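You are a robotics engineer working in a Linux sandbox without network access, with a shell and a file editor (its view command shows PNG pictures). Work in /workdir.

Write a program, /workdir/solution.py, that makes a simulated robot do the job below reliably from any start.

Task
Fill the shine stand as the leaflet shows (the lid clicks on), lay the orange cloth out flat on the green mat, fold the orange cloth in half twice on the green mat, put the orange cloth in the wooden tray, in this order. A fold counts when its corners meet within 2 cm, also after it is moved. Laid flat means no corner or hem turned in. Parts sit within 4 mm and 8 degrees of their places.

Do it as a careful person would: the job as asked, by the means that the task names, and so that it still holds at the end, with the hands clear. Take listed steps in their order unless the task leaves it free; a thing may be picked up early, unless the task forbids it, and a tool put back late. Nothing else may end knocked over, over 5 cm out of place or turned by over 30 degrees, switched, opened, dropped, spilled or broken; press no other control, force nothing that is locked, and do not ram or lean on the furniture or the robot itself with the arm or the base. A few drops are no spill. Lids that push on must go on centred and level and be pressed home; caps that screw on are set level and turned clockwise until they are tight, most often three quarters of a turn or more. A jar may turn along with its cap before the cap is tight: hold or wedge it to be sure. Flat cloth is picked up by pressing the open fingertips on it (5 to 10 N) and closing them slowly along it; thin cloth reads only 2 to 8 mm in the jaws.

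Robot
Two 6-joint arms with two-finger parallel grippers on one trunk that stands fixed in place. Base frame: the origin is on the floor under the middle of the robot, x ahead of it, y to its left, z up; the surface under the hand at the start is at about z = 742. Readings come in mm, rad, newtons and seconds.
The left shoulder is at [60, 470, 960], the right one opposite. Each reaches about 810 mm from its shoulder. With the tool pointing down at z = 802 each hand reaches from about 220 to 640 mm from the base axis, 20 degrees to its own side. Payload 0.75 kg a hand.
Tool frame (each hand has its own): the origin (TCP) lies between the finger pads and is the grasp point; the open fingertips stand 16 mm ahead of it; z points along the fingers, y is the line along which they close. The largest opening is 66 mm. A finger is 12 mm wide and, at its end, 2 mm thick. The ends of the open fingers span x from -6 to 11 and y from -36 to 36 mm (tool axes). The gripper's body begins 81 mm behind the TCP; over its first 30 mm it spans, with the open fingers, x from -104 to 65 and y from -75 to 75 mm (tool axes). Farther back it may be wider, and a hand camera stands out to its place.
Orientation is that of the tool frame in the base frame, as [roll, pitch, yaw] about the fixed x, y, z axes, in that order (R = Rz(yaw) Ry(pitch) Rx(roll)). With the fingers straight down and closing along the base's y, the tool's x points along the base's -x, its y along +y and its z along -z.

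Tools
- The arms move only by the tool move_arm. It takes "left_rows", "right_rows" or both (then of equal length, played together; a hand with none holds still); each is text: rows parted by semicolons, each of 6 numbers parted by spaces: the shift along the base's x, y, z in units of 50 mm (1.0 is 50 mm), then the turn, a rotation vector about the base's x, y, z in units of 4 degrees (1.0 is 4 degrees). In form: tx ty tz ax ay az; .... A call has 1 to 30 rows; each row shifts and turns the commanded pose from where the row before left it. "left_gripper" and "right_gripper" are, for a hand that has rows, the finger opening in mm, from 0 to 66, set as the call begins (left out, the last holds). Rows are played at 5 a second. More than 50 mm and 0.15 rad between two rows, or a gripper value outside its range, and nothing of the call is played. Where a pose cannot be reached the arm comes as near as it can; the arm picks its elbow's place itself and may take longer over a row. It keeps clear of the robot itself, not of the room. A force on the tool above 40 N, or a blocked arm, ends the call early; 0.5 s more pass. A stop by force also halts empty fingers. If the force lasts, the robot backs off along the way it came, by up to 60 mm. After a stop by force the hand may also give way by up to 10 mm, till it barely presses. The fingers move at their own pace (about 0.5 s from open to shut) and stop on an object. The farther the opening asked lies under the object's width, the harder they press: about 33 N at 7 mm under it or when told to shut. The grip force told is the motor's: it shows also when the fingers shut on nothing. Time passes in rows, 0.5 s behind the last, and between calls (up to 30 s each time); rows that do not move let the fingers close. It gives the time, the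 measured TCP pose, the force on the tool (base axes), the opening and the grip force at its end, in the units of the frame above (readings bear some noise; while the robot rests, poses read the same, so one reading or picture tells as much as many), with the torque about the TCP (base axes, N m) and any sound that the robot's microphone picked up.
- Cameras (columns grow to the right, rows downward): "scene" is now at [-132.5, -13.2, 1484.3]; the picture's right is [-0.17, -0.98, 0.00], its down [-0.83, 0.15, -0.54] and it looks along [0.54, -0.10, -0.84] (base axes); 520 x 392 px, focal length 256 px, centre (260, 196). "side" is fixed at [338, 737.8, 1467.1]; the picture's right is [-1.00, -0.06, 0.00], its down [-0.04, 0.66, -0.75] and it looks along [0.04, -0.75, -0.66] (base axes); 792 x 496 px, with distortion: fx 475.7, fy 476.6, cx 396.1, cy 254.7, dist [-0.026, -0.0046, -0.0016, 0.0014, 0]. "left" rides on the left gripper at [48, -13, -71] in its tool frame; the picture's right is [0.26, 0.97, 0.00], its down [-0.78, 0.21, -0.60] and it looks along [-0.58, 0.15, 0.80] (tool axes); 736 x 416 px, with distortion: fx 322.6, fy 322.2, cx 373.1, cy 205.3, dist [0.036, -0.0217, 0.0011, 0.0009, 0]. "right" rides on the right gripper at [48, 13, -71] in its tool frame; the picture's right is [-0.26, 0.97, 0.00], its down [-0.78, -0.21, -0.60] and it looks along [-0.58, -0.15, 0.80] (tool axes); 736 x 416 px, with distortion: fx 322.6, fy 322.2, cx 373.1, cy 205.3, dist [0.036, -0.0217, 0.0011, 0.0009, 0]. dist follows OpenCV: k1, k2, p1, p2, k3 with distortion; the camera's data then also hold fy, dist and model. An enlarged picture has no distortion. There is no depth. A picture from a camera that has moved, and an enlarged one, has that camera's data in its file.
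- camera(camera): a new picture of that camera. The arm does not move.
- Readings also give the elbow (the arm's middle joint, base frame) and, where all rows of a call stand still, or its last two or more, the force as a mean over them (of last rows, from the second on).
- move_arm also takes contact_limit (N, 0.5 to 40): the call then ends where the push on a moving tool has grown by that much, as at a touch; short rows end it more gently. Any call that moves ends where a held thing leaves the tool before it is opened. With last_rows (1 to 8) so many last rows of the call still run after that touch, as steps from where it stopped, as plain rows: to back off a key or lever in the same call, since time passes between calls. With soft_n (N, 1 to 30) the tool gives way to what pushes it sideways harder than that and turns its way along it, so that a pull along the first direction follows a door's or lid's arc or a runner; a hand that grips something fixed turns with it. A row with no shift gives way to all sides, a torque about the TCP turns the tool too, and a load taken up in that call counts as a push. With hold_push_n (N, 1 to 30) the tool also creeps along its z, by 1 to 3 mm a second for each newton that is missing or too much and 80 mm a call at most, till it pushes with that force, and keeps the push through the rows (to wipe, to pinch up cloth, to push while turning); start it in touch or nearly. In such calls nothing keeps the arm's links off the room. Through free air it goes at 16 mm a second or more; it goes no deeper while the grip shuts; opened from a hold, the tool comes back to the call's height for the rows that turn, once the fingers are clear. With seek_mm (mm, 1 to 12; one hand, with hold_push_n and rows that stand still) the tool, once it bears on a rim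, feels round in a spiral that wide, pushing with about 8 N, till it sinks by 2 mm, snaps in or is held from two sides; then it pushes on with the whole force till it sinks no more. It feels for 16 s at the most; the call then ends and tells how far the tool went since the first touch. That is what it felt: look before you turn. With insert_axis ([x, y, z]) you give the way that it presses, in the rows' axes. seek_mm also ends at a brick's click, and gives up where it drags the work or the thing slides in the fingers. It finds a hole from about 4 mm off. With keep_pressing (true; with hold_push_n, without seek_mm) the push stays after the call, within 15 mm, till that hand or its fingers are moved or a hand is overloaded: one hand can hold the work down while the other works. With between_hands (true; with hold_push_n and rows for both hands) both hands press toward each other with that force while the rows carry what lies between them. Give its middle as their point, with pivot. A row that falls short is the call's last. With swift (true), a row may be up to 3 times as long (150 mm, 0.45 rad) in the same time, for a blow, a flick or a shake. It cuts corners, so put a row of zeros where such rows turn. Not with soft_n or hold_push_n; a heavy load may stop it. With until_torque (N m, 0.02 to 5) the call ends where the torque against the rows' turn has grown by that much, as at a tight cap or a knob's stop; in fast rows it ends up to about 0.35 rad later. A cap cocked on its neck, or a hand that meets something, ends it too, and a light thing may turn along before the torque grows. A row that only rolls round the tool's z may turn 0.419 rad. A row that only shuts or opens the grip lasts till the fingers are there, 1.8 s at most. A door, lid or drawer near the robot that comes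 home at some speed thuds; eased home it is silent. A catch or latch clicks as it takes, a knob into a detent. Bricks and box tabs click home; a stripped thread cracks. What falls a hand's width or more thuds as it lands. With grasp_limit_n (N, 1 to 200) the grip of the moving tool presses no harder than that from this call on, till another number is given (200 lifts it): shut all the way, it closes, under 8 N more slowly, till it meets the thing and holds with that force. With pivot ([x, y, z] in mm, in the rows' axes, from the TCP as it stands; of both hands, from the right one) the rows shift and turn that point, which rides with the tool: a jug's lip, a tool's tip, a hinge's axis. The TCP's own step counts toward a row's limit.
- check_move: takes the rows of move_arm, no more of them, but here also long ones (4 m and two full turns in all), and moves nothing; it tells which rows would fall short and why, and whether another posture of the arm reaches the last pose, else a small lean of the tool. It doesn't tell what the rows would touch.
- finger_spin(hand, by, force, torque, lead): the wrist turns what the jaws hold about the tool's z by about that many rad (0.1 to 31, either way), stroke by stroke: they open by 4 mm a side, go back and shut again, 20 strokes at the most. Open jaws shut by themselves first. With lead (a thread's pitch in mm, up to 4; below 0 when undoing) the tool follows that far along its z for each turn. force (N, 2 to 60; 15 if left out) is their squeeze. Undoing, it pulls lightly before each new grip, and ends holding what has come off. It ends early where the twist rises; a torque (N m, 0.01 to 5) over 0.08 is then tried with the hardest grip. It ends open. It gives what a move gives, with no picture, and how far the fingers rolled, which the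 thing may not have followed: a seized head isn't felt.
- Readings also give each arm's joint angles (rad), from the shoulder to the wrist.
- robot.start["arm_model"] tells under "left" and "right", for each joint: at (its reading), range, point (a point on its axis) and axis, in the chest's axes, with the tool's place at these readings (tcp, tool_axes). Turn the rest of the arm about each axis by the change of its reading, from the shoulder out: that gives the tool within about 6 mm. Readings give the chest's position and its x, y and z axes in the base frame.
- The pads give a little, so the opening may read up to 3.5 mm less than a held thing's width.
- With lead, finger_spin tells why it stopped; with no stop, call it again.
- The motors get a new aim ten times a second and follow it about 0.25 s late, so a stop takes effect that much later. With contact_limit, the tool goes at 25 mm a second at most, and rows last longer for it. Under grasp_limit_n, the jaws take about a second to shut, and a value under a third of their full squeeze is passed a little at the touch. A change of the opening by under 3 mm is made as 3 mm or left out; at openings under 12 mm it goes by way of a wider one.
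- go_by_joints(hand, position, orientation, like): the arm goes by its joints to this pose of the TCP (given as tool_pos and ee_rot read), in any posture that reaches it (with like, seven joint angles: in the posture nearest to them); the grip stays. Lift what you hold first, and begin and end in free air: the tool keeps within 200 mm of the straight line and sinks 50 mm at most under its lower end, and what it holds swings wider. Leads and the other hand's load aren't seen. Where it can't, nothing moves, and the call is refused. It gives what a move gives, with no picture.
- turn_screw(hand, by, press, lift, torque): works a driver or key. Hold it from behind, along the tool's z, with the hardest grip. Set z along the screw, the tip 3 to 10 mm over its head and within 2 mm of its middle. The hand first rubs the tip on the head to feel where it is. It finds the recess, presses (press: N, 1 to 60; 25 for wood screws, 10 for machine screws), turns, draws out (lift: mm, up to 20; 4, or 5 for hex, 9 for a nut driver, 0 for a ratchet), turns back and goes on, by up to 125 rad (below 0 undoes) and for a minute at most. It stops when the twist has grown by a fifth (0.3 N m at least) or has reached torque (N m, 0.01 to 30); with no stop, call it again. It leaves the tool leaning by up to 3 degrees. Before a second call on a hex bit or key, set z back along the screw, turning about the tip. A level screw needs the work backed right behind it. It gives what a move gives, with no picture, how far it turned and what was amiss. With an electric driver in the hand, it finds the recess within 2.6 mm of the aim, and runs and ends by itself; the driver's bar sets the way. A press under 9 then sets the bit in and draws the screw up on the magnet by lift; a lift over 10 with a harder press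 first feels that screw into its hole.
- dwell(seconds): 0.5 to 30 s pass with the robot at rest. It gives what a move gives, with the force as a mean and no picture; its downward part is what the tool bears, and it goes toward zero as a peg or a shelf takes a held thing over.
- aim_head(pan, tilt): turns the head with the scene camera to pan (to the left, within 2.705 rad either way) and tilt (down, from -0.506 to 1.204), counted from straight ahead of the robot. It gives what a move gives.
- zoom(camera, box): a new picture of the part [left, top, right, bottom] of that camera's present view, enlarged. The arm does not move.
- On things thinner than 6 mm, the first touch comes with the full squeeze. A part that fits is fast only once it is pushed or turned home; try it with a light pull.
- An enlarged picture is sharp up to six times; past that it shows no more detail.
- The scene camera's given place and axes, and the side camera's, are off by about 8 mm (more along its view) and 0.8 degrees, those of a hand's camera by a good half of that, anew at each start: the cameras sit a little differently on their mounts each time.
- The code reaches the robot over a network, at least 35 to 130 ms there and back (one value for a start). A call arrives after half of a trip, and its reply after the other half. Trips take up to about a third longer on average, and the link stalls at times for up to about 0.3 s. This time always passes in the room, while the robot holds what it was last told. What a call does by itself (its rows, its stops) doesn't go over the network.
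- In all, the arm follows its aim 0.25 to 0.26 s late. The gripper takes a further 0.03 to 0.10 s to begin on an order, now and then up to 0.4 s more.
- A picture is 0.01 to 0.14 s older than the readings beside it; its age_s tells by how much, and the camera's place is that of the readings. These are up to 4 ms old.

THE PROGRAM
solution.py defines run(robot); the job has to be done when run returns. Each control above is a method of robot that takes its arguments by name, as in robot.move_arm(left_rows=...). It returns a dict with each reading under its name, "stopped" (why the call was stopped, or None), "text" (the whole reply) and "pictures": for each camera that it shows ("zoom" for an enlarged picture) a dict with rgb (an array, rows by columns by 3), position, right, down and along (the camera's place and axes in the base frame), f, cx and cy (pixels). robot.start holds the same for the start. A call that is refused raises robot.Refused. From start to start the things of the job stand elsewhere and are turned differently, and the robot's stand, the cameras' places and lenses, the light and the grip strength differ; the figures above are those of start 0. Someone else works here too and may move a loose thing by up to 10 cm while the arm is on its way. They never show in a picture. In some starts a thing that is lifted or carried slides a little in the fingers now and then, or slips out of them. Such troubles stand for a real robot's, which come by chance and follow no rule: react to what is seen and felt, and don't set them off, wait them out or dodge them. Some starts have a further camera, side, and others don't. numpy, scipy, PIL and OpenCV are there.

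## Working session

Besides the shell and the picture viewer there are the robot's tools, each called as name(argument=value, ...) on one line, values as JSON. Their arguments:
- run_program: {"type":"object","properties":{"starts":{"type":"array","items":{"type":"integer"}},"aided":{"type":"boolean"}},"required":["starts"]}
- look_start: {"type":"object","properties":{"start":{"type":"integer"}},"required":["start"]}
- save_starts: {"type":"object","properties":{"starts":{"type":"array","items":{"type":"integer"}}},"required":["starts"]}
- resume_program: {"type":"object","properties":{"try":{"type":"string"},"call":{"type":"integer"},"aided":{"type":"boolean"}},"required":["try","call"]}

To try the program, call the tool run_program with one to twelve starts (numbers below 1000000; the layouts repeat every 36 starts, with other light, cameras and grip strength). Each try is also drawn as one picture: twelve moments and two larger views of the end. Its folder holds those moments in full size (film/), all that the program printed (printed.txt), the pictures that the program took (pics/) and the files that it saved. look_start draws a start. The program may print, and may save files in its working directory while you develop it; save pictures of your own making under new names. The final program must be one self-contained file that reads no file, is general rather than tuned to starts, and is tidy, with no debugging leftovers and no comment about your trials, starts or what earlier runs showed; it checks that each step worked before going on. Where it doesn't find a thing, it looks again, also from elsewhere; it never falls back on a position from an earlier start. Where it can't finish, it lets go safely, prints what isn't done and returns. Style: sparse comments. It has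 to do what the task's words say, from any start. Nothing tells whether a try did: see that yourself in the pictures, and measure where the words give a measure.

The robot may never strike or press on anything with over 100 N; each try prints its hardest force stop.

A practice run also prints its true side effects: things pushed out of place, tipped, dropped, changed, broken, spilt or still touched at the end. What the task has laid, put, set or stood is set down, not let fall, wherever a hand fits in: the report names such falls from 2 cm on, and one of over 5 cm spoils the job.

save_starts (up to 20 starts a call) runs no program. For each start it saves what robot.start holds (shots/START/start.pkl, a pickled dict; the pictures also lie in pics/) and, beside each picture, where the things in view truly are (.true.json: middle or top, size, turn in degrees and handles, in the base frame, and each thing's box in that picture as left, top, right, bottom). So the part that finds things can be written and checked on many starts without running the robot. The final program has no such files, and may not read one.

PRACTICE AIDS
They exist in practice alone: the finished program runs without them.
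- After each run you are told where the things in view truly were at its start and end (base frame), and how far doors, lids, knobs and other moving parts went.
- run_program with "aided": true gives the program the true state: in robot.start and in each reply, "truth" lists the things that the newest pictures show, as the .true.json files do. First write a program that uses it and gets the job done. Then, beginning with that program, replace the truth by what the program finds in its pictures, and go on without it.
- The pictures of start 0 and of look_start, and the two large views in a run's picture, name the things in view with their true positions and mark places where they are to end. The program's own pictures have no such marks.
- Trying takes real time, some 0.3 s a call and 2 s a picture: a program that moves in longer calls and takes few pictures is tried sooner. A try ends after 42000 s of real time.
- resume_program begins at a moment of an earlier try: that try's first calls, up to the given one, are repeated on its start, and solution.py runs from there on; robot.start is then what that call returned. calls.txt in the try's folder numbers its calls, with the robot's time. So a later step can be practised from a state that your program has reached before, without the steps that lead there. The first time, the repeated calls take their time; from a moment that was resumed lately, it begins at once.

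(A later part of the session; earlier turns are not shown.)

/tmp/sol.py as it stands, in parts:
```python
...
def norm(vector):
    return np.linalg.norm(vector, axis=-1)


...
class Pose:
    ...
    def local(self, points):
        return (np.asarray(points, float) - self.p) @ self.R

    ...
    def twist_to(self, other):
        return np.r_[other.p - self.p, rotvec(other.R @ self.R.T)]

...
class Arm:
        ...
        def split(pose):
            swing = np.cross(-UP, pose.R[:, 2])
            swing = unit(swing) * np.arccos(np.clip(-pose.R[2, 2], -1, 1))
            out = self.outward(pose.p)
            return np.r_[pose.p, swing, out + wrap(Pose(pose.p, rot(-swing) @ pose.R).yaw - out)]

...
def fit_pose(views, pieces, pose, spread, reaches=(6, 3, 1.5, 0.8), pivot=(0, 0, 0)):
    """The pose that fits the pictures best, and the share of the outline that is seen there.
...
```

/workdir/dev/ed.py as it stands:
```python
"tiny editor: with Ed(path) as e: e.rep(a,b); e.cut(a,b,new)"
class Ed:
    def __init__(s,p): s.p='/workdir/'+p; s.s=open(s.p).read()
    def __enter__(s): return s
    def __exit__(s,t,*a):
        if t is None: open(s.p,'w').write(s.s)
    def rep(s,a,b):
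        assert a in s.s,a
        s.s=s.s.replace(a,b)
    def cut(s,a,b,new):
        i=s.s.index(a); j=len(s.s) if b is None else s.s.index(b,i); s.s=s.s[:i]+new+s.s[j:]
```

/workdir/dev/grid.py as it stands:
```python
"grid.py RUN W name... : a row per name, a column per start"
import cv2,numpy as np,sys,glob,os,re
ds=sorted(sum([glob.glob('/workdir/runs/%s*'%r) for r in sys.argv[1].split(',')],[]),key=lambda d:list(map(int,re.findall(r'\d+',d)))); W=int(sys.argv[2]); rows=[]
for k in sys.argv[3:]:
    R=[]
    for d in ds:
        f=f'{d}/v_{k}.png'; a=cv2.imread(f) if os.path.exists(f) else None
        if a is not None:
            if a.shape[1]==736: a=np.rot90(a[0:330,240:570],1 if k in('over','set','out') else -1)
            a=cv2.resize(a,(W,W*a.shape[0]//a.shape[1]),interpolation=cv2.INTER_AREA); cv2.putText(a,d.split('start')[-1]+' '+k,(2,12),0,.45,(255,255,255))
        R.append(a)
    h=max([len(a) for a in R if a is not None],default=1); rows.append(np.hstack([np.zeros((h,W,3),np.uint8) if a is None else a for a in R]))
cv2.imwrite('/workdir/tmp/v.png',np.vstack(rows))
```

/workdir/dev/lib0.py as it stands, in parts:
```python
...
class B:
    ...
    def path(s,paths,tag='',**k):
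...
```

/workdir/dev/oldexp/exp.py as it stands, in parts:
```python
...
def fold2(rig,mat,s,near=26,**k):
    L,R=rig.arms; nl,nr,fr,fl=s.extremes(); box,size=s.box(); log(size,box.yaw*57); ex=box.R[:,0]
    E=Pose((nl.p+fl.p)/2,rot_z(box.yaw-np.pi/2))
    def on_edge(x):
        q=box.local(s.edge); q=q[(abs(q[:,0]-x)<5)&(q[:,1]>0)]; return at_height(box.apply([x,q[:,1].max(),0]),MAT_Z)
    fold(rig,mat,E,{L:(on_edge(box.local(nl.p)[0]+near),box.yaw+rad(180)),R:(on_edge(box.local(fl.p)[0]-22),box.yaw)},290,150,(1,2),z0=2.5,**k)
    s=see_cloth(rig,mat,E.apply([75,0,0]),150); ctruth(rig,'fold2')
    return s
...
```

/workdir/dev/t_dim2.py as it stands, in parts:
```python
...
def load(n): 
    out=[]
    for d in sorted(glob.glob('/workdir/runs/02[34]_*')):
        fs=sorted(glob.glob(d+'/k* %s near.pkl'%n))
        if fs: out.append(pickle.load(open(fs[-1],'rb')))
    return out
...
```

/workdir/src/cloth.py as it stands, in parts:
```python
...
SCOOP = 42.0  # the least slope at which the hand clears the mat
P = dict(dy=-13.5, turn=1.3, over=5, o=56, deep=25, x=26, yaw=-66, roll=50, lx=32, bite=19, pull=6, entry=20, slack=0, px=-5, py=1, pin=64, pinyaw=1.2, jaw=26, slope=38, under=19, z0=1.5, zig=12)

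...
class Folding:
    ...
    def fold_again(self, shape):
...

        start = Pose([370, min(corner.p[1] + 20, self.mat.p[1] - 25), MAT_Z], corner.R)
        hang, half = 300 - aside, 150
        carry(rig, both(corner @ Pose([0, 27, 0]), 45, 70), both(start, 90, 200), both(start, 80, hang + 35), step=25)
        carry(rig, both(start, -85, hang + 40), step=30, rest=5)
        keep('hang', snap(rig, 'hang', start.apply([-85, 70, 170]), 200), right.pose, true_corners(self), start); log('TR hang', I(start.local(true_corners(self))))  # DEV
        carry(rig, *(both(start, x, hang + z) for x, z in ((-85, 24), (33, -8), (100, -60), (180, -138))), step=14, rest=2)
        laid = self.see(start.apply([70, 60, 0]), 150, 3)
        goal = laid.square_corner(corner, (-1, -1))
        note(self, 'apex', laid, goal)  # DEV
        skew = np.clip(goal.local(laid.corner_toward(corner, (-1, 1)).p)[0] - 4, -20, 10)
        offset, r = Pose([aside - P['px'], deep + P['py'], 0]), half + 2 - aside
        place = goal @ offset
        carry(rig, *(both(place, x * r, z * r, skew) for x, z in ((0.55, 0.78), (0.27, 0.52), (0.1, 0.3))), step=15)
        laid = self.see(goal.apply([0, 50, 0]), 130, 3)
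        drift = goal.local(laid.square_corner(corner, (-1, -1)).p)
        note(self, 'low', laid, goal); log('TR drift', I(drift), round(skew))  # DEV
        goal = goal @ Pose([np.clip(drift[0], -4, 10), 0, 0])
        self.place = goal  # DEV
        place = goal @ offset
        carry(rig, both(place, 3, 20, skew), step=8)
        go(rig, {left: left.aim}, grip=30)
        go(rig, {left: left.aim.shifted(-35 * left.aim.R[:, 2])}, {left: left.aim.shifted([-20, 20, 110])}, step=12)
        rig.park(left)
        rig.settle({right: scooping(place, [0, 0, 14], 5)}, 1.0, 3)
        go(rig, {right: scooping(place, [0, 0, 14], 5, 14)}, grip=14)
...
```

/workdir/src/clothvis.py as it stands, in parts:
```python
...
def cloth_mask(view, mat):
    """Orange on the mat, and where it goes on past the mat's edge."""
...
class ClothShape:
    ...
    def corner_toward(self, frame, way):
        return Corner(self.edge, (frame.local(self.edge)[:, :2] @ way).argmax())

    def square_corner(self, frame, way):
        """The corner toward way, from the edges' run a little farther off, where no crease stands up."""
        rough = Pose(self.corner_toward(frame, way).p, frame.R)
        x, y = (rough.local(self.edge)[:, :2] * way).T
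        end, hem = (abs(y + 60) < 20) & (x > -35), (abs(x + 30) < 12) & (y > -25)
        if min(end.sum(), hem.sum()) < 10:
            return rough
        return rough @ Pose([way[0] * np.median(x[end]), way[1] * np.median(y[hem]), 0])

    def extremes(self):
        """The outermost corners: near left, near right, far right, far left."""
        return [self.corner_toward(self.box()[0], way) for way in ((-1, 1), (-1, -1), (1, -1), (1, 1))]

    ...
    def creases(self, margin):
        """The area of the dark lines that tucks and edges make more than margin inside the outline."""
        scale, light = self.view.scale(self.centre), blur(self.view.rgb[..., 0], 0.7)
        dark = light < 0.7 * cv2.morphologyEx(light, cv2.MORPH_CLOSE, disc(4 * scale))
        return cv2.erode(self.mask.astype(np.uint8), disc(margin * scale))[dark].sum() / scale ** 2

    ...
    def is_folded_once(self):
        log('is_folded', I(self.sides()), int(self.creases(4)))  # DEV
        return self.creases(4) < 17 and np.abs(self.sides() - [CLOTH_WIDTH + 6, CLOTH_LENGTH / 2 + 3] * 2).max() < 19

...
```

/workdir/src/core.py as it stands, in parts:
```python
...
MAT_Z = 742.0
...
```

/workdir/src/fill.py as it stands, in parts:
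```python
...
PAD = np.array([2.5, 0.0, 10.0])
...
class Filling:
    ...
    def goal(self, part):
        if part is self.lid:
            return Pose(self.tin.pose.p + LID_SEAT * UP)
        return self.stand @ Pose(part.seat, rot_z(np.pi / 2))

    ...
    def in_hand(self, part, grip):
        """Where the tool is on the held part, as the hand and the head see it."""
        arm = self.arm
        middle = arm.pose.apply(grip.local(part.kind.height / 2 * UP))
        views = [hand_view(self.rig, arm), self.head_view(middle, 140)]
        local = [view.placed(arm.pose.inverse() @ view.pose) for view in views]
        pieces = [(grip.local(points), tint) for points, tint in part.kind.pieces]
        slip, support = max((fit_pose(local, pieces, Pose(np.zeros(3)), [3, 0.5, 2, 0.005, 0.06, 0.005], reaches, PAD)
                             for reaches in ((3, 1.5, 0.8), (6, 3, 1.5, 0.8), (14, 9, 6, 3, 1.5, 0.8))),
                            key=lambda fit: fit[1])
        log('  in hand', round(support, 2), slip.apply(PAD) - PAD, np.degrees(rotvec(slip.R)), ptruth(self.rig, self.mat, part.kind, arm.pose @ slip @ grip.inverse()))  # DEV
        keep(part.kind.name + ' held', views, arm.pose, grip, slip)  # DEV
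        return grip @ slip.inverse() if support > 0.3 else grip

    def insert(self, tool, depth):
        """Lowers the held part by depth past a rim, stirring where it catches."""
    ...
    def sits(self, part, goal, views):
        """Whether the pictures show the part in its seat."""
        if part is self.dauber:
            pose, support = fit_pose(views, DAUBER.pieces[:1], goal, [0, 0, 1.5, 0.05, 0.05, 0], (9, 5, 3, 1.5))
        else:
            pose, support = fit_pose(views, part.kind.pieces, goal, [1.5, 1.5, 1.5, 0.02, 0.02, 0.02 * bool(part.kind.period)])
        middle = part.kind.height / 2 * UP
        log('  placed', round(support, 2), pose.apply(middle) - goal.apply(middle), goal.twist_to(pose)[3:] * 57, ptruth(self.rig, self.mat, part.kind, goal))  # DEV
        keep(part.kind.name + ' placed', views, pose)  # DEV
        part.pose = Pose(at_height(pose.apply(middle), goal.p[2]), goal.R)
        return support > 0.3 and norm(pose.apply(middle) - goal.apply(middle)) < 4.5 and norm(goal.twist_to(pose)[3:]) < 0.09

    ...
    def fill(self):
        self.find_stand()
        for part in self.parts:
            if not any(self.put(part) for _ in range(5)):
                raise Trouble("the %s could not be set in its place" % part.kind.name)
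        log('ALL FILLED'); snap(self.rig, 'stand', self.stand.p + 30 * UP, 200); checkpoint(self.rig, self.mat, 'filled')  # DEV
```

```bash
cd /workdir && PYTHONPATH=dev python3 - <<'EOF'
from ed import Ed
with Ed('src/fill.py') as e:
    e.rep('''        slip, support = max((fit_pose(local, pieces, Pose(np.zeros(3)), [3, 0.5, 2, 0.005, 0.06, 0.005], reaches, PAD)
''','''        spread = [3, 0.5, 2, 0 if part is self.brush else 0.005, 0.06, 0.005]
        slip, support = max((fit_pose(local, pieces, Pose(np.zeros(3)), spread, reaches, PAD)
''')
    e.rep('''            pose, support = fit_pose(views, part.kind.pieces, goal, [1.5, 1.5, 1.5, 0.02, 0.02, 0.02 * bool(part.kind.period)])
''','''            turns = [0, 0.02, 0.02] if part is self.brush else [0.02, 0.02, 0]
            pose, support = fit_pose(views, part.kind.pieces, goal, [1.5, 1.5, 1.5] + turns)
''')
    e.rep('''norm(goal.twist_to(pose)[3:]) < 0.09''','''norm(goal.twist_to(pose)[3:]) < 0.12''')
with Ed('src/clothvis.py') as e:
    e.rep("return self.creases(4) < 17 and","return self.creases(14) < 17 and")
EOF
cat dev/loss.py; python3 dev/loss.py 072; cat src/pair.py; cat dev/full.py dev/full_cloth.py
```

```text
import glob,re,sys,numpy as np
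J=lambda v:','.join(map(str,v))
for d in sorted(glob.glob('/workdir/runs/%s_*'%sys.argv[1]),key=lambda d:int(d.split('start')[-1])):
    out=[]
    for l in open(d+'/log.txt'):
        w=l.split(); m=re.search(r'\[\[.*?\]\]',l); c=m and np.array(eval(m.group(0)))
        if l.startswith(('NOTE turn','TR hang','NOTE apex','NOTE low','NOTE fold2')): out.append('%s R%s L%s'%(w[1],J(c[2]-c[1]),J(c[3]-c[0]))+(' FR'+J(c[1]) if w[1] in('apex','low','fold2') else ''))
    print(d.split('start')[-1]+':',*out,sep=' | ')
0: | turn R17,2,0 L10,-3,0 | hang R2,10,-13 L13,6,0 | apex R2,0,-3 L13,6,-1 FR1,1,5 | low R1,0,-4 L11,7,-3 FR14,-1,6 | fold2 R1,1,-2 L13,11,2 FR12,-3,3
3: | turn R14,3,1 L12,-3,0 | hang R1,9,-10 L12,15,-1 | apex R5,0,-2 L11,15,1 FR0,0,3 | low R4,0,-2 L11,16,-6 FR14,-1,4 | fold2 R3,0,-2 L13,14,2 FR12,-1,3
5: | turn R14,-1,0 L10,-1,1 | hang R1,5,-8 L8,4,-2 | apex R6,-3,-2 L8,4,-2 FR0,4,3 | low R5,-2,-1 L8,4,-2 FR11,2,3 | fold2 R6,-2,0 L9,8,3 FR7,2,1
6: | turn R15,3,1 L10,-3,0 | hang R7,8,-11 L11,5,-3 | apex R7,-1,-2 L11,4,-3 FR0,1,4 | low R5,-1,-2 L10,4,-5 FR13,1,5 | fold2 R5,-2,-1 L12,11,3 FR10,1,2
7:
9: | turn R14,1,0 L10,1,2 | hang R1,6,-9 L9,6,1 | apex R9,-1,-2 L9,6,2 FR-1,2,3 | low R7,-1,-1 L9,8,0 FR17,1,3 | fold2 R7,-1,-1 L9,10,3 FR12,1,2
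12:
13: | turn R13,4,0 L12,1,2 | hang R0,4,-5 L5,8,-3 | apex R8,-3,-1 L3,8,-3 FR1,2,2 | low R7,-2,-1 L3,12,-9 FR9,1,2 | fold2 R8,-2,-1 L2,18,3 FR8,0,2
16: | turn R13,-2,0 L10,-2,1 | turn R13,13,8 L11,-2,1 | hang R11,21,-12 L10,16,-10 | apex R-2,4,-21 L11,16,-10 FR1,8,29 | low R-3,2,-22 L11,9,-15 FR10,8,29 | fold2 R1,12,-4 L13,13,1 FR6,-4,5
from core import *
from clear import *

# ---------------------------------------------------------------- two hands on one hem

TILTS, ROLLS = np.radians(np.arange(-78, 79, 2.0)), np.radians(np.arange(-78, 79, 2.0))


def lean_costs(arm, tip, frame, side, tilt, roll):
    """For each tilt along the hem, the cost of the best lean across it with which the arm reaches tip."""
    tilts, rolls = np.meshgrid(TILTS, ROLLS, indexing="ij")
    back = np.stack([np.cos(tilts) * np.sin(rolls), np.sin(tilts), np.cos(tilts) * np.cos(rolls)], -1) @ frame.R.T
    excess = arm.overreach(tip + (HAND + FINGERTIP[2]) * back, -back)
    level = 400 if tip[2] < MAT_Z + 8 else 1
    weights = (1, level) if side % 2 else (level, 1)
    cost = weights[0] * (tilts - tilt) ** 2 + weights[1] * (rolls - roll) ** 2 + 10 * excess
    return cost.min(1), ROLLS[cost.argmin(1)]


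def finger_pose(frame, tip, side, tilt, roll):
    """The tool with its fingertips at tip and its bracket turned by side right angles from the frame's x."""
    axes = frame.R @ rot_y(roll) @ rot([-tilt, 0, 0]) @ rot_z(side * np.pi / 2) @ TOOL_DOWN
    return Pose(tip - axes @ FINGERTIP + 6 * abs(axes[2, 0]) * UP, axes)


def hand_at(arm, frame, spot, side, roll=0.0, tilt=0.0):
    tip = frame.apply(spot)
    costs, rolls = lean_costs(arm, tip, frame, side, tilt, roll)
    return finger_pose(frame, tip, side, TILTS[costs.argmin()], rolls[costs.argmin()])


def hands_at(arms, frame, spots, roll=0.0, sides=(1, -1), tilts=(0, 0)):
    """Poses for the hands on the frame's +y and -y side, leaning no more than reach and room ask."""
    tips = frame.apply(spots)
    height = tips[:, 2].min() - MAT_Z
    (first, rolls_a), (second, rolls_b) = (lean_costs(arm, tip, frame, side, tilt, roll)
                                           for arm, tip, side, tilt in zip(arms, tips, sides, tilts))
    a, b = np.meshgrid(TILTS, TILTS, indexing="ij")
    room = norm(tips[0] - tips[1]) * np.cos((a + b) / 2) + np.where(a > b, 90, 220) * (a - b) - 146
    room -= 45 * (sides[0] == sides[1])
    grazing = np.maximum(np.maximum(a, -b) - 0.55 - height / 150, 0)
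    i, j = np.unravel_index((first[:, None] + second + 0.02 * np.maximum(-room, 0) + 50 * grazing).argmin(), a.shape)
    return {arms[0]: finger_pose(frame, tips[0], sides[0], TILTS[i], rolls_a[i]),
            arms[1]: finger_pose(frame, tips[1], sides[1], TILTS[j], rolls_b[j])}
import sys; sys.path.insert(0,'/workdir/src')
from main import run
import sys; sys.path.insert(0,'/workdir/src')
from cloth import *
V={}
def run(robot):
    P.update(V.get(start_no(),{}))
    try:
        rig,mat=begin(robot); virtual_stand(mat); f=Folding(rig,mat); f.fold(); f.put_away(); log('DONE')
    except Trouble as e: log('TROUBLE',e); let_go(rig)
```

```bash
cd /workdir && python3 dev/rep.py 072 | cut -c1-250; for s in 0 3 5 6 9 13 16; do echo s$s; grep -E 'TR (held|drift)|NOTE (apex|low|fold2)' runs/072_start$s/log.txt | tail -5 | cut -c1-150; done
```

```text
0:  z2 e204  0.99  z2 e206  1.0  F1 17 (-1,-10,0|4,-16,0)  turn 10,-3  up 10,-3 S148[-5,-2,0]  held [24,16] 12,7 2.3  drift [3,4,0] -1  F2 17 (6,-7|12,-3|13,-2|19,4)  jaw 9.0  END 18 dy 1,7,-3  !DONE
3:  z2 e199  0.98  z2 e204  0.99  F1 14 (-4,-11,0|2,-14,1)  turn 12,-3  up 10,3 S142[-6,2,0]  held [24,21] 9,16 2.4  drift [2,4,0] -1  F2 19 (4,-2|12,-1|15,-1|17,12)  jaw 10.5  END 19 dy 2,7,-3  !DONE
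5:  z1 e208  1.0  z1 e207  1.0  F1 14 (0,-10,1|0,-14,0)  turn 10,-1  up 9,1 S147[-4,-2,0]  held [21,16] 7,5 2.4  drift [2,2,0] 3  F2 13 (5,-5|7,2|13,0|14,3)  !SAY stow the fold was not caught  jaw 7.0  END 16 dy -2,-2,-2  !DONE
6:  z2 e203  0.99  z2 e207  0.99  F1 16 (-3,-10,0|4,-14,1)  turn 10,-3  up 9,0 S147[-6,-4,0]  held [22,15] 10,7 2.4  drift [3,2,0] 1  F2 16 (3,-7|10,1|15,-1|15,4)  jaw 5.7  END 18 dy -1,0,-1  !DONE
7:  !TROUBLE the brush could not be set in its place
9:  z3 e205  0.99  z3 e208  1.0  F1 14 (2,-9,2|3,-13,0)  turn 10,1  up 9,3 S151[-5,-3,0]  held [29,19] 8,6 2.3  drift [4,4,0] 3  F2 15 (6,4|12,1|19,0|15,14)  jaw 3.1  END 15 dy 3,5,-2  !DONE
12:  z4 e205  0.99  z2 e209  1.0  !SAY fold_once the corners of the first fold do not meet  z10 e194  0.85  !SAY flatten the cloth does not lie flat  z1 e202  0.86  !SAY flatten the cloth does not lie flat  z11 e199  0.8  !SAY flatten the cloth does 
13:  z3 e201  0.99  z1 e208  1.0  F1 13 (1,-12,2|5,-12,0)  turn 12,1  up 6,13 S142[-8,3,0]  held [19,12] 5,15 1.9  held [21,15] 4,12 2.3  drift [2,2,0] -2  F2 18 (7,-9|8,0|16,-2|9,9)  jaw 3.0  END 16 dy 0,3,-2  !DONE
16:  z6 e210  0.98  z2 e217  0.99  F1 13 (0,-10,1|0,-12,0)  turn 10,-2  up 8,8 S141[-7,3,0]  held [24,13] 7,17 1.8  held [29,14] 10,21 1.8  !SAY fold_again the corners could not be taken together  z1 e203  0.48  !SAY flatten the cloth does not lie fl
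s0
TR held [24,16] [[22,-3,15],[10,0,8]] 2.3
NOTE apex FL,FR,NR,NL [[104,-20,146],[1,1,5],[3,1,2],[117,-14,145]] seen 
NOTE low FL,FR,NR,NL [[19,5,51],[14,-1,6],[15,-1,2],[30,12,48]] seen 
TR drift [3,4,0] -1
NOTE fold2 FL,FR,NR,NL [[6,-7,4],[12,-3,3],[13,-2,1],[19,4,6]] seen 
s3
TR held [24,21] [[21,-4,19],[12,0,3]] 2.4
NOTE apex FL,FR,NR,NL [[102,-23,144],[0,0,3],[5,0,1],[113,-8,145]] seen 
NOTE low FL,FR,NR,NL [[17,8,52],[14,-1,4],[18,-1,2],[28,24,46]] seen 
TR drift [2,4,0] -1
NOTE fold2 FL,FR,NR,NL [[4,-2,4],[12,-1,3],[15,-1,1],[17,12,6]] seen 
s5
TR held [21,16] [[20,-2,16],[13,0,11]] 2.4
NOTE apex FL,FR,NR,NL [[106,-23,148],[0,4,3],[6,1,1],[114,-19,146]] seen 
NOTE low FL,FR,NR,NL [[18,7,52],[11,2,3],[16,0,2],[26,11,50]] seen 
TR drift [2,2,0] 3
NOTE fold2 FL,FR,NR,NL [[5,-5,2],[7,2,1],[13,0,1],[14,3,5]] seen 
s6
TR held [22,15] [[23,0,16],[13,1,9]] 2.4
NOTE apex FL,FR,NR,NL [[94,-20,149],[0,1,4],[7,0,2],[105,-16,146]] seen 
NOTE low FL,FR,NR,NL [[16,7,52],[13,1,5],[18,0,3],[26,11,47]] seen 
TR drift [3,2,0] 1
NOTE fold2 FL,FR,NR,NL [[3,-7,3],[10,1,2],[15,-1,1],[15,4,6]] seen 
s9
TR held [29,19] [[25,-3,11],[17,1,5]] 2.3
NOTE apex FL,FR,NR,NL [[99,-23,138],[-1,2,3],[8,1,1],[108,-17,140]] seen 
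NOTE low FL,FR,NR,NL [[18,13,47],[17,1,3],[24,0,2],[27,21,47]] seen 
TR drift [4,4,0] 3
NOTE fold2 FL,FR,NR,NL [[6,4,3],[12,1,2],[19,0,1],[15,14,6]] seen 
s13
TR held [21,15] [[21,0,15],[17,0,3]] 2.3
NOTE apex FL,FR,NR,NL [[113,-10,149],[1,2,2],[9,-1,1],[116,-2,146]] seen 
NOTE low FL,FR,NR,NL [[17,6,55],[9,1,2],[16,-1,1],[20,18,46]] seen 
TR drift [2,2,0] -2
NOTE fold2 FL,FR,NR,NL [[7,-9,3],[8,0,2],[16,-2,1],[9,9,6]] seen 
s16
TR held [24,18] [[23,-2,18],[10,-1,0]] 2.6
NOTE apex FL,FR,NR,NL [[102,-16,152],[1,8,29],[-1,12,8],[113,0,142]] seen 
NOTE low FL,FR,NR,NL [[18,15,56],[10,8,29],[7,10,7],[29,24,41]] seen 
TR drift [0,2,0] -7
NOTE fold2 FL,FR,NR,NL [[5,-6,10],[6,-4,5],[7,8,1],[18,7,11]] seen 
```

```bash
cd /workdir/tmp && cat > ../dev/t_low.py <<'EOF'
import sys,glob,pickle; sys.path.insert(0,'/workdir/src')
import devlib
from clothvis import *
I=devlib.I
for f in sorted(glob.glob('/workdir/runs/%s*/k*low.pkl'%sys.argv[1])):
    view,mat,F,c=pickle.load(open(f,'rb'))
    s=ClothShape(view,cloth_mask(view,mat),MAT_Z+3)
    g=glob.glob(f.rsplit('/',1)[0]+'/k*fold2.pkl'); e=pickle.load(open(g[0],'rb'))[3] if g else c
    print(f.split('/')[3],'true FR',I(F.local(c)[1]),'NR',I(F.local(c)[2]),'sq',I(F.local(s.square_corner(F,(-1,-1)).p)[:2]),'cor',I(F.local(s.corner_toward(F,(-1,-1)).p)[:2]),'left',I(F.local(s.corner_toward(F,(-1,1)).p)[:2]),'end mid',I(F.local(e)[1:3].mean(0)))
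EOF
python3 ../dev/t_low.py '07[12]'; cd ..; python3 dev/grid.py 072 250 apex low fold2
```

```text
072_start0 true FR [14,-1,6] NR [15,-1,2] sq [3,4] cor [16,-2] left [-14,173] end mid [15,-2,2]
072_start13 true FR [9,1,2] NR [16,-1,1] sq [2,2] cor [9,-1] left [-8,176] end mid [14,-1,2]
072_start16 true FR [10,8,29] NR [7,10,7] sq [0,2] cor [11,11] left [-18,176] end mid [6,2,3]
072_start3 true FR [14,-1,4] NR [18,-1,2] sq [2,4] cor [14,-1] left [-16,173] end mid [16,-1,2]
072_start5 true FR [11,2,3] NR [16,0,2] sq [2,2] cor [11,-1] left [-7,176] end mid [13,1,1]
072_start6 true FR [13,1,5] NR [18,0,3] sq [3,2] cor [14,-1] left [-9,174] end mid [16,0,2]
072_start9 true FR [17,1,3] NR [24,0,2] sq [4,4] cor [17,0] left [-12,174] end mid [20,1,2]
```

View /workdir/tmp/v.png

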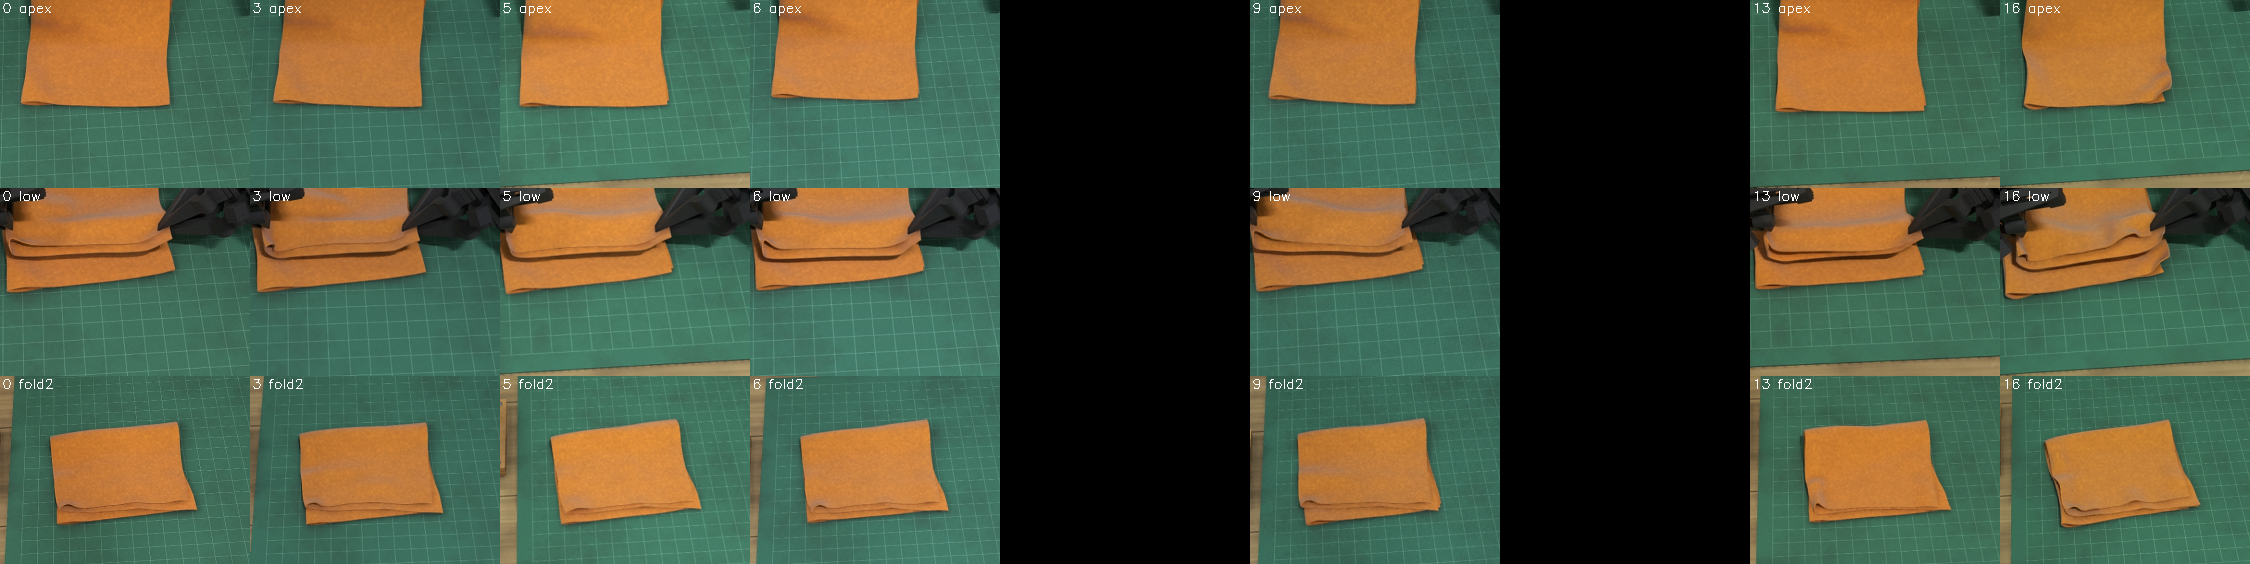

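```bash
cd /workdir && cp src/cloth.py dev/cloth_072.py && PYTHONPATH=dev python3 - <<'EOF'
from ed import Ed
with Ed('src/cloth.py') as e:
    e.rep("P = dict(dy=-13.5, turn=1.3, over=5, o=56, deep=25,","P = dict(dy=-11.5, turn=1.8, over=9, deep=29,")
    e.rep("px=-5, py=1,","px=3, py=2,")
    e.rep("goal = laid.square_corner(corner, (-1, -1))","goal = Pose(laid.corner_toward(corner, (-1, -1)).p, corner.R)")
    e.rep("drift = goal.local(laid.square_corner(corner, (-1, -1)).p)","drift = goal.local(laid.corner_toward(corner, (-1, -1)).p)")
    e.rep("goal = goal @ Pose([np.clip(drift[0], -4, 10), 0, 0])","goal = goal @ Pose(np.clip(drift, [-6, -10, 0], [24, 10, 0]))")
with Ed('src/clothvis.py') as e:
    e.cut("    def square_corner(self","    def extremes(self","")
EOF
grep -n "def extremes" -B3 -A3 src/clothvis.py; cat dev/ed.py; cd tmp && python3 ../dev/dry.py "mx=[445,545],my=[-150]" | tail -30; cd ..; cp dev/full_cloth.py solution.py
```

```text
85-    def corner_toward(self, frame, way):
86-        return Corner(self.edge, (frame.local(self.edge)[:, :2] @ way).argmax())
87-
88:    def extremes(self):
89-        """The outermost corners: near left, near right, far right, far left."""
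90-        return [self.corner_toward(self.box()[0], way) for way in ((-1, 1), (-1, -1), (1, -1), (1, 1))]
91-
"tiny editor: with Ed(path) as e: e.rep(a,b); e.cut(a,b,new)"
class Ed:
    def __init__(s,p): s.p='/workdir/'+p; s.s=open(s.p).read()
    def __enter__(s): return s
    def __exit__(s,t,*a):
        if t is None: open(s.p,'w').write(s.s)
    def rep(s,a,b):
        assert a in s.s,a
        s.s=s.s.replace(a,b)
    def cut(s,a,b,new):
        i=s.s.index(a); j=len(s.s) if b is None else s.s.index(b,i); s.s=s.s[:i]+new+s.s[j:]
MAT 445 -150
line  278  stand 11
line  280  stand 11
line  282  stand -0
line  302  stand -0
line  303  stand -0
line  304  stand -0
line  307  stand 1
line  309  stand 14
line  438  gap 8
MAT 545 -150
```

```bash
cd /workdir && cat dev/dry.py | cut -c1-220; sed -n 274,284p src/cloth.py | cut -c1-150; grep -h "close" runs/07[012]*/log.txt | sort | uniq | head
```

```text
"kinematic dry run of Folding steps"
import sys,pickle; sys.path.insert(0,'/workdir/src')
import cloth,devlib
from cloth import *
from scipy.spatial import cKDTree
np.set_printoptions(precision=2)
B=Solid(Pose([-120,0,0]),(300,700),0,870)
class Poly(ClothShape):
    def __init__(s,pts):
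        p=np.array([at_height(q,MAT_Z) for q in pts]+[at_height(pts[0],MAT_Z)]); run=np.r_[0,np.cumsum(norm(np.diff(p,axis=0)))]
        s.edge=np.stack([np.interp(np.arange(0,run[-1]),run,c) for c in p.T],-1); s.centre=s.edge.mean(0); s.area=1e9; s.corners=s.extremes(); s.view=type('V',(),dict(pose=Pose([-132,-13,1484])))
    def still_in(s,*a): return True
    def creases(s,*a): return 0
def setup(path='047_start2/turn',verbose=False):
    rig,ex=pickle.load(open('/workdir/runs/%s.pkl'%path,'rb')); mat=ex['mat']; virtual_stand(mat); n=[0]
    def play(self,paths,grip=None,**k):
        n[0]+=1; out=[]; line=[f for f in __import__('inspect').stack() if f.frame.f_locals.get('self').__class__.__name__=='Folding'][0].lineno
        for a,ps in paths.items():
            if grip is not None: a.opening=max(3,grip[a] if isinstance(grip,dict) else grip)
            q=np.array([a.joints_for(p) for p in [a.aim]+ps]); m=np.minimum(q-a.limits[:,0],a.limits[:,1]-q).min(0)
            span=max(norm(p.p-p.R[:,2]*HAND-a.shoulder-a.calibration[12:]) for p in ps)
            if m.min()<.03 or verbose: out.append('%s j%d margin %.2f'%(a.side,m.argmin()+1,m.min()))
            if np.abs(q[:,4]).min()<.25: out.append('%s singular %.2f'%(a.side,np.abs(q[:,4]).min()))
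            if np.abs(np.diff(q,axis=0)).max()>.4: out.append('%s step %.2f'%(a.side,np.abs(np.diff(q,axis=0)).max()))
            if span>597: out.append('%s span %.0f'%(a.side,span))
        c=[]
        for i in range(len(ps)):
            l,r=[(paths[a][i] if a in paths else a.aim).apply(hand_points(a.opening)) for a in self.arms]; b=np.r_[l,r]
            c.append([cKDTree(l).query(r,distance_upper_bound=99)[0].min(),B.distance(b).min(),min(S.distance(b).min() for S in VS),b[:,2].min()-MAT_Z])
        for name,v,lim in zip(('gap','body','stand','low'),np.min(c,0),(8,0,20,-3)):
            if v<lim or verbose: out.append('%s %.0f'%(name,v))
        if out: print('line',line,*out,sep='  ')
        for a,ps in paths.items(): a.aim=ps[-1]; a.joints=a.joints_for(ps[-1])
        return True
    def jump(self,a,pose,cocked=False): a.cocked=cocked; a.aim=pose; a.joints=a.joints_for(pose); return play(self,{a:[pose]})
    Rig.play=play; Rig.jump=jump; Rig.head_view=lambda *a:None
    for k in ('note','snap','st','log','sidesnap','keep','hide_arm'): setattr(cloth,k,lambda *a,**k:None)
    cloth.true_corners=lambda f:f.right.pose.apply(np.tile([3,0,-18.],(4,1)))
    Folding.dev=lambda *a,**k:None
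    return Folding(rig,mat)
def rect(x,y,w,h): return Poly([(x,y),(x+w,y),(x+w,y+h),(x,y+h)])
if __name__=='__main__':
    P.update(eval('dict(%s)'%(sys.argv[1:] or [''])[0]))
    for mx in P.get('mx',(445,545)):
      for my in P.get('my',(-100,-150,-200)):
        print('MAT',mx,my); f=setup(verbose=P.get('v')); f.mat=Pose([mx,my,MAT_Z]); virtual_stand(f.mat); y=min(.5*my-80,my+.3*mx-143)
        f.see=lambda p=None,r=0,h=0:{110:rect(384,y+16,300,160),130:rect(374,y+6,300,160) if h!=3 else rect(418,min(y+12,my-25)-25,150,175),230:rect(376,y,305,175),170:rect(418,y,155,178),150:rect(418,min(y+12,my-25)-25,
        f.turn(rect(277,min(-60,my+50)-150,175,300))
        f.fold_again(rect(376,y,305,175))
        f.find_tray=lambda:f.mat@Pose([-30,-350,0]); f.face_tray(rect(418,min(y+12,my-25)-25,155,178)); f.stow(rect(min(mx-30,460)-89,min(-45,my+120)-77,178,155))
        rig.jump(right, scooping(laid, [x, 30, 90], slope=38), True)
        go(rig, {left: self.pinching(laid, [x, span, 120], 15), **raised(pin, 50)}, grip={left: 2 * P['bite'] + 10, right: 0})
        self.press(shape, pin, 9)
        self.pinch(None, {left: self.pinching(laid, [x, span, 2.5], 4)}, 6, 12)
        carry(rig, {left: self.pinching(laid, [x, span - 12, 33], 22)}, {left: self.pinching(laid, [x, span - 24, 52], 42, 6)}, step=15)
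        self.dev('t0', corner)  # DEV
        go(rig, raised(pin, 30), step=12)
        top = laid.apply([x, span - P['pull'], 52])
        carry(rig, {left: self.pinching(laid, laid.local(top), 42, 6)}, step=5)
        corner = Pose(self.see(near + [0, 50, 0], 130).corner_toward(laid, (-1, -1)).p, laid.R)
        x, y, _ = corner.local(top)
TEXT close 102 gap 6 body 21 stand 38
TEXT close 118 gap 2 body 194 stand 98
TEXT close 121 gap 2 body 194 stand 98
TEXT close 122 gap 3 body 190 stand 102
TEXT close 122 gap 3 body 197 stand 94
TEXT close 122 gap 4 body 188 stand 105
TEXT close 123 gap 4 body 191 stand 72
TEXT close 124 gap 3 body 194 stand 110
TEXT close 124 gap 5 body 173 stand 52
TEXT close 125 gap 3 body 190 stand 102
```

```bash
cd /workdir && grep "close" runs/07[012]*/log.txt | awk '{print $1,$5,$7,$9}' | sort -k4 -n | head -12; ls -d runs/07[01]*; sed -n 436,440p src/cloth.py | cut -c1-170; cat src/clear.py; cd tmp; python3 ../dev/dry.py "mx=[445,495],my=[-100,-150,-200]" | grep -E 'MAT|stand|j[0-9]'
```

```text
runs/071_start16/log.txt:TEXT 999 198 10
runs/071_start16/log.txt:TEXT 999 198 10
runs/071_start16/log.txt:TEXT 999 198 10
runs/070_start16/log.txt:TEXT 999 197 11
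runs/070_start16/log.txt:TEXT 999 197 11
runs/070_start16/log.txt:TEXT 999 197 11
runs/070_start8/log.txt:TEXT 8 17 19
runs/071_start6/log.txt:TEXT 6 20 31
runs/070_start8/log.txt:TEXT 5 175 34
runs/070_start8/log.txt:TEXT 5 175 34
runs/071_start8/log.txt:TEXT 5 172 35
runs/071_start8/log.txt:TEXT 5 172 35
runs/070_start12
runs/070_start15
runs/070_start16
runs/070_start2
runs/070_start3
runs/070_start4
runs/070_start5
runs/070_start6
runs/070_start8
runs/070_start9
runs/071_start1
runs/071_start12
runs/071_start15
runs/071_start16
runs/071_start3
runs/071_start4
runs/071_start5
runs/071_start6
runs/071_start8
runs/071_start9
            raise Miss("the fold was not caught")
        self.dev('s2', spine); snap(rig, 'h3', spine.p, 90)  # DEV
        go(rig, raised(pin, 20), raised(pin, 120), step=20)
        rig.park(left)
        carry(rig, at(spine, 10, 30, 45), at(tray, 160, 50, 55), step=12)
from core import *

# ---------------------------------------------------------------- clearance

class Solid:
    """An upright box with rounded upright edges, from the table to top; a cylinder if half is zero."""

    def __init__(self, pose, half, radius, top):
        self.pose, self.half, self.radius, self.top = pose, np.array(half, float), radius, top

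    def distance(self, points):
        side = box_distance(self.pose.local(points), self.half, self.radius)
        above = points[:, 2] - self.top
        return np.where((side > 0) & (above > 0), np.hypot(side, above), np.maximum(side, above))


def post(point, radius, top):
    return Solid(Pose(point), (0, 0), radius, top)


def block(low, high, pitch=14.0):
    axes = [np.linspace(a, b, int(np.ceil(abs(b - a) / pitch)) + 1) for a, b in zip(low, high)]
    return np.stack(np.meshgrid(*axes), -1).reshape(-1, 3)


HAND_BODY = [block((-38, -76, -112), (32, 76, -78)), block((-110, -24, -160), (-38, 24, -81)),
             block((30, -30, -90), (64, 30, -56)), block((-40, -38, -230), (36, 38, -112), 24)]


def hand_pieces(opening):
    """The hand as convex clouds of points in the tool's frame."""
    finger = np.concatenate([block((-5 - 0.32 * back, opening / 2, 16 - back),
                                   (10 + 0.28 * back, opening / 2 + min(2.5 + 0.57 * back, 42), 16 - back), 7)
                             for back in (0, 4, 9, 16, 25, 36, 49, 64, 80)])
    return [finger, finger * [1, -1, 1]] + HAND_BODY


def hand_points(opening):
    return np.concatenate(hand_pieces(opening))


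def hide_arm(view, arm):
    """Marks what the arm covers in a picture from the head."""
    shoulder, elbow, wrist = (block(point - 35, point + 35, 70) + arm.calibration[12:]
                              for point in arm.chain(arm.joints + arm.calibration[:6])[1][1:4])
    links = [np.r_[shoulder, elbow], np.r_[elbow, wrist]]
    for points in links + [arm.pose.apply(piece) for piece in hand_pieces(arm.opening)]:
        cv2.fillConvexPoly(view.hidden, cv2.convexHull(np.int32(np.clip(view.project(points), -9999, 9999))), 1)


def clearance(pose, solids, points):
    points = pose.apply(points)
    return min([solid.distance(points).min() for solid in solids], default=999.0)
MAT 445 -100
line  282  stand 13
line  302  stand 13
line  303  stand 13
line  304  stand 13
line  307  stand 14
MAT 445 -150
line  278  stand 11
line  280  stand 11
line  282  stand -0
line  302  stand -0
line  303  stand -0
line  304  stand -0
line  307  stand 1
line  309  stand 14
MAT 445 -200
line  278  stand 11
line  280  stand 11
line  282  stand -0
line  302  stand -0
line  303  stand -0
line  304  stand -0
line  307  stand 1
line  309  stand 14
line  346  stand 18
MAT 495 -100
MAT 495 -150
line  282  stand 18
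line  302  stand 18
line  303  stand 18
line  304  stand 18
line  307  stand 20
MAT 495 -200
line  282  stand 15
line  302  stand 15
line  303  stand 15
line  304  stand 15
line  307  stand 17
```

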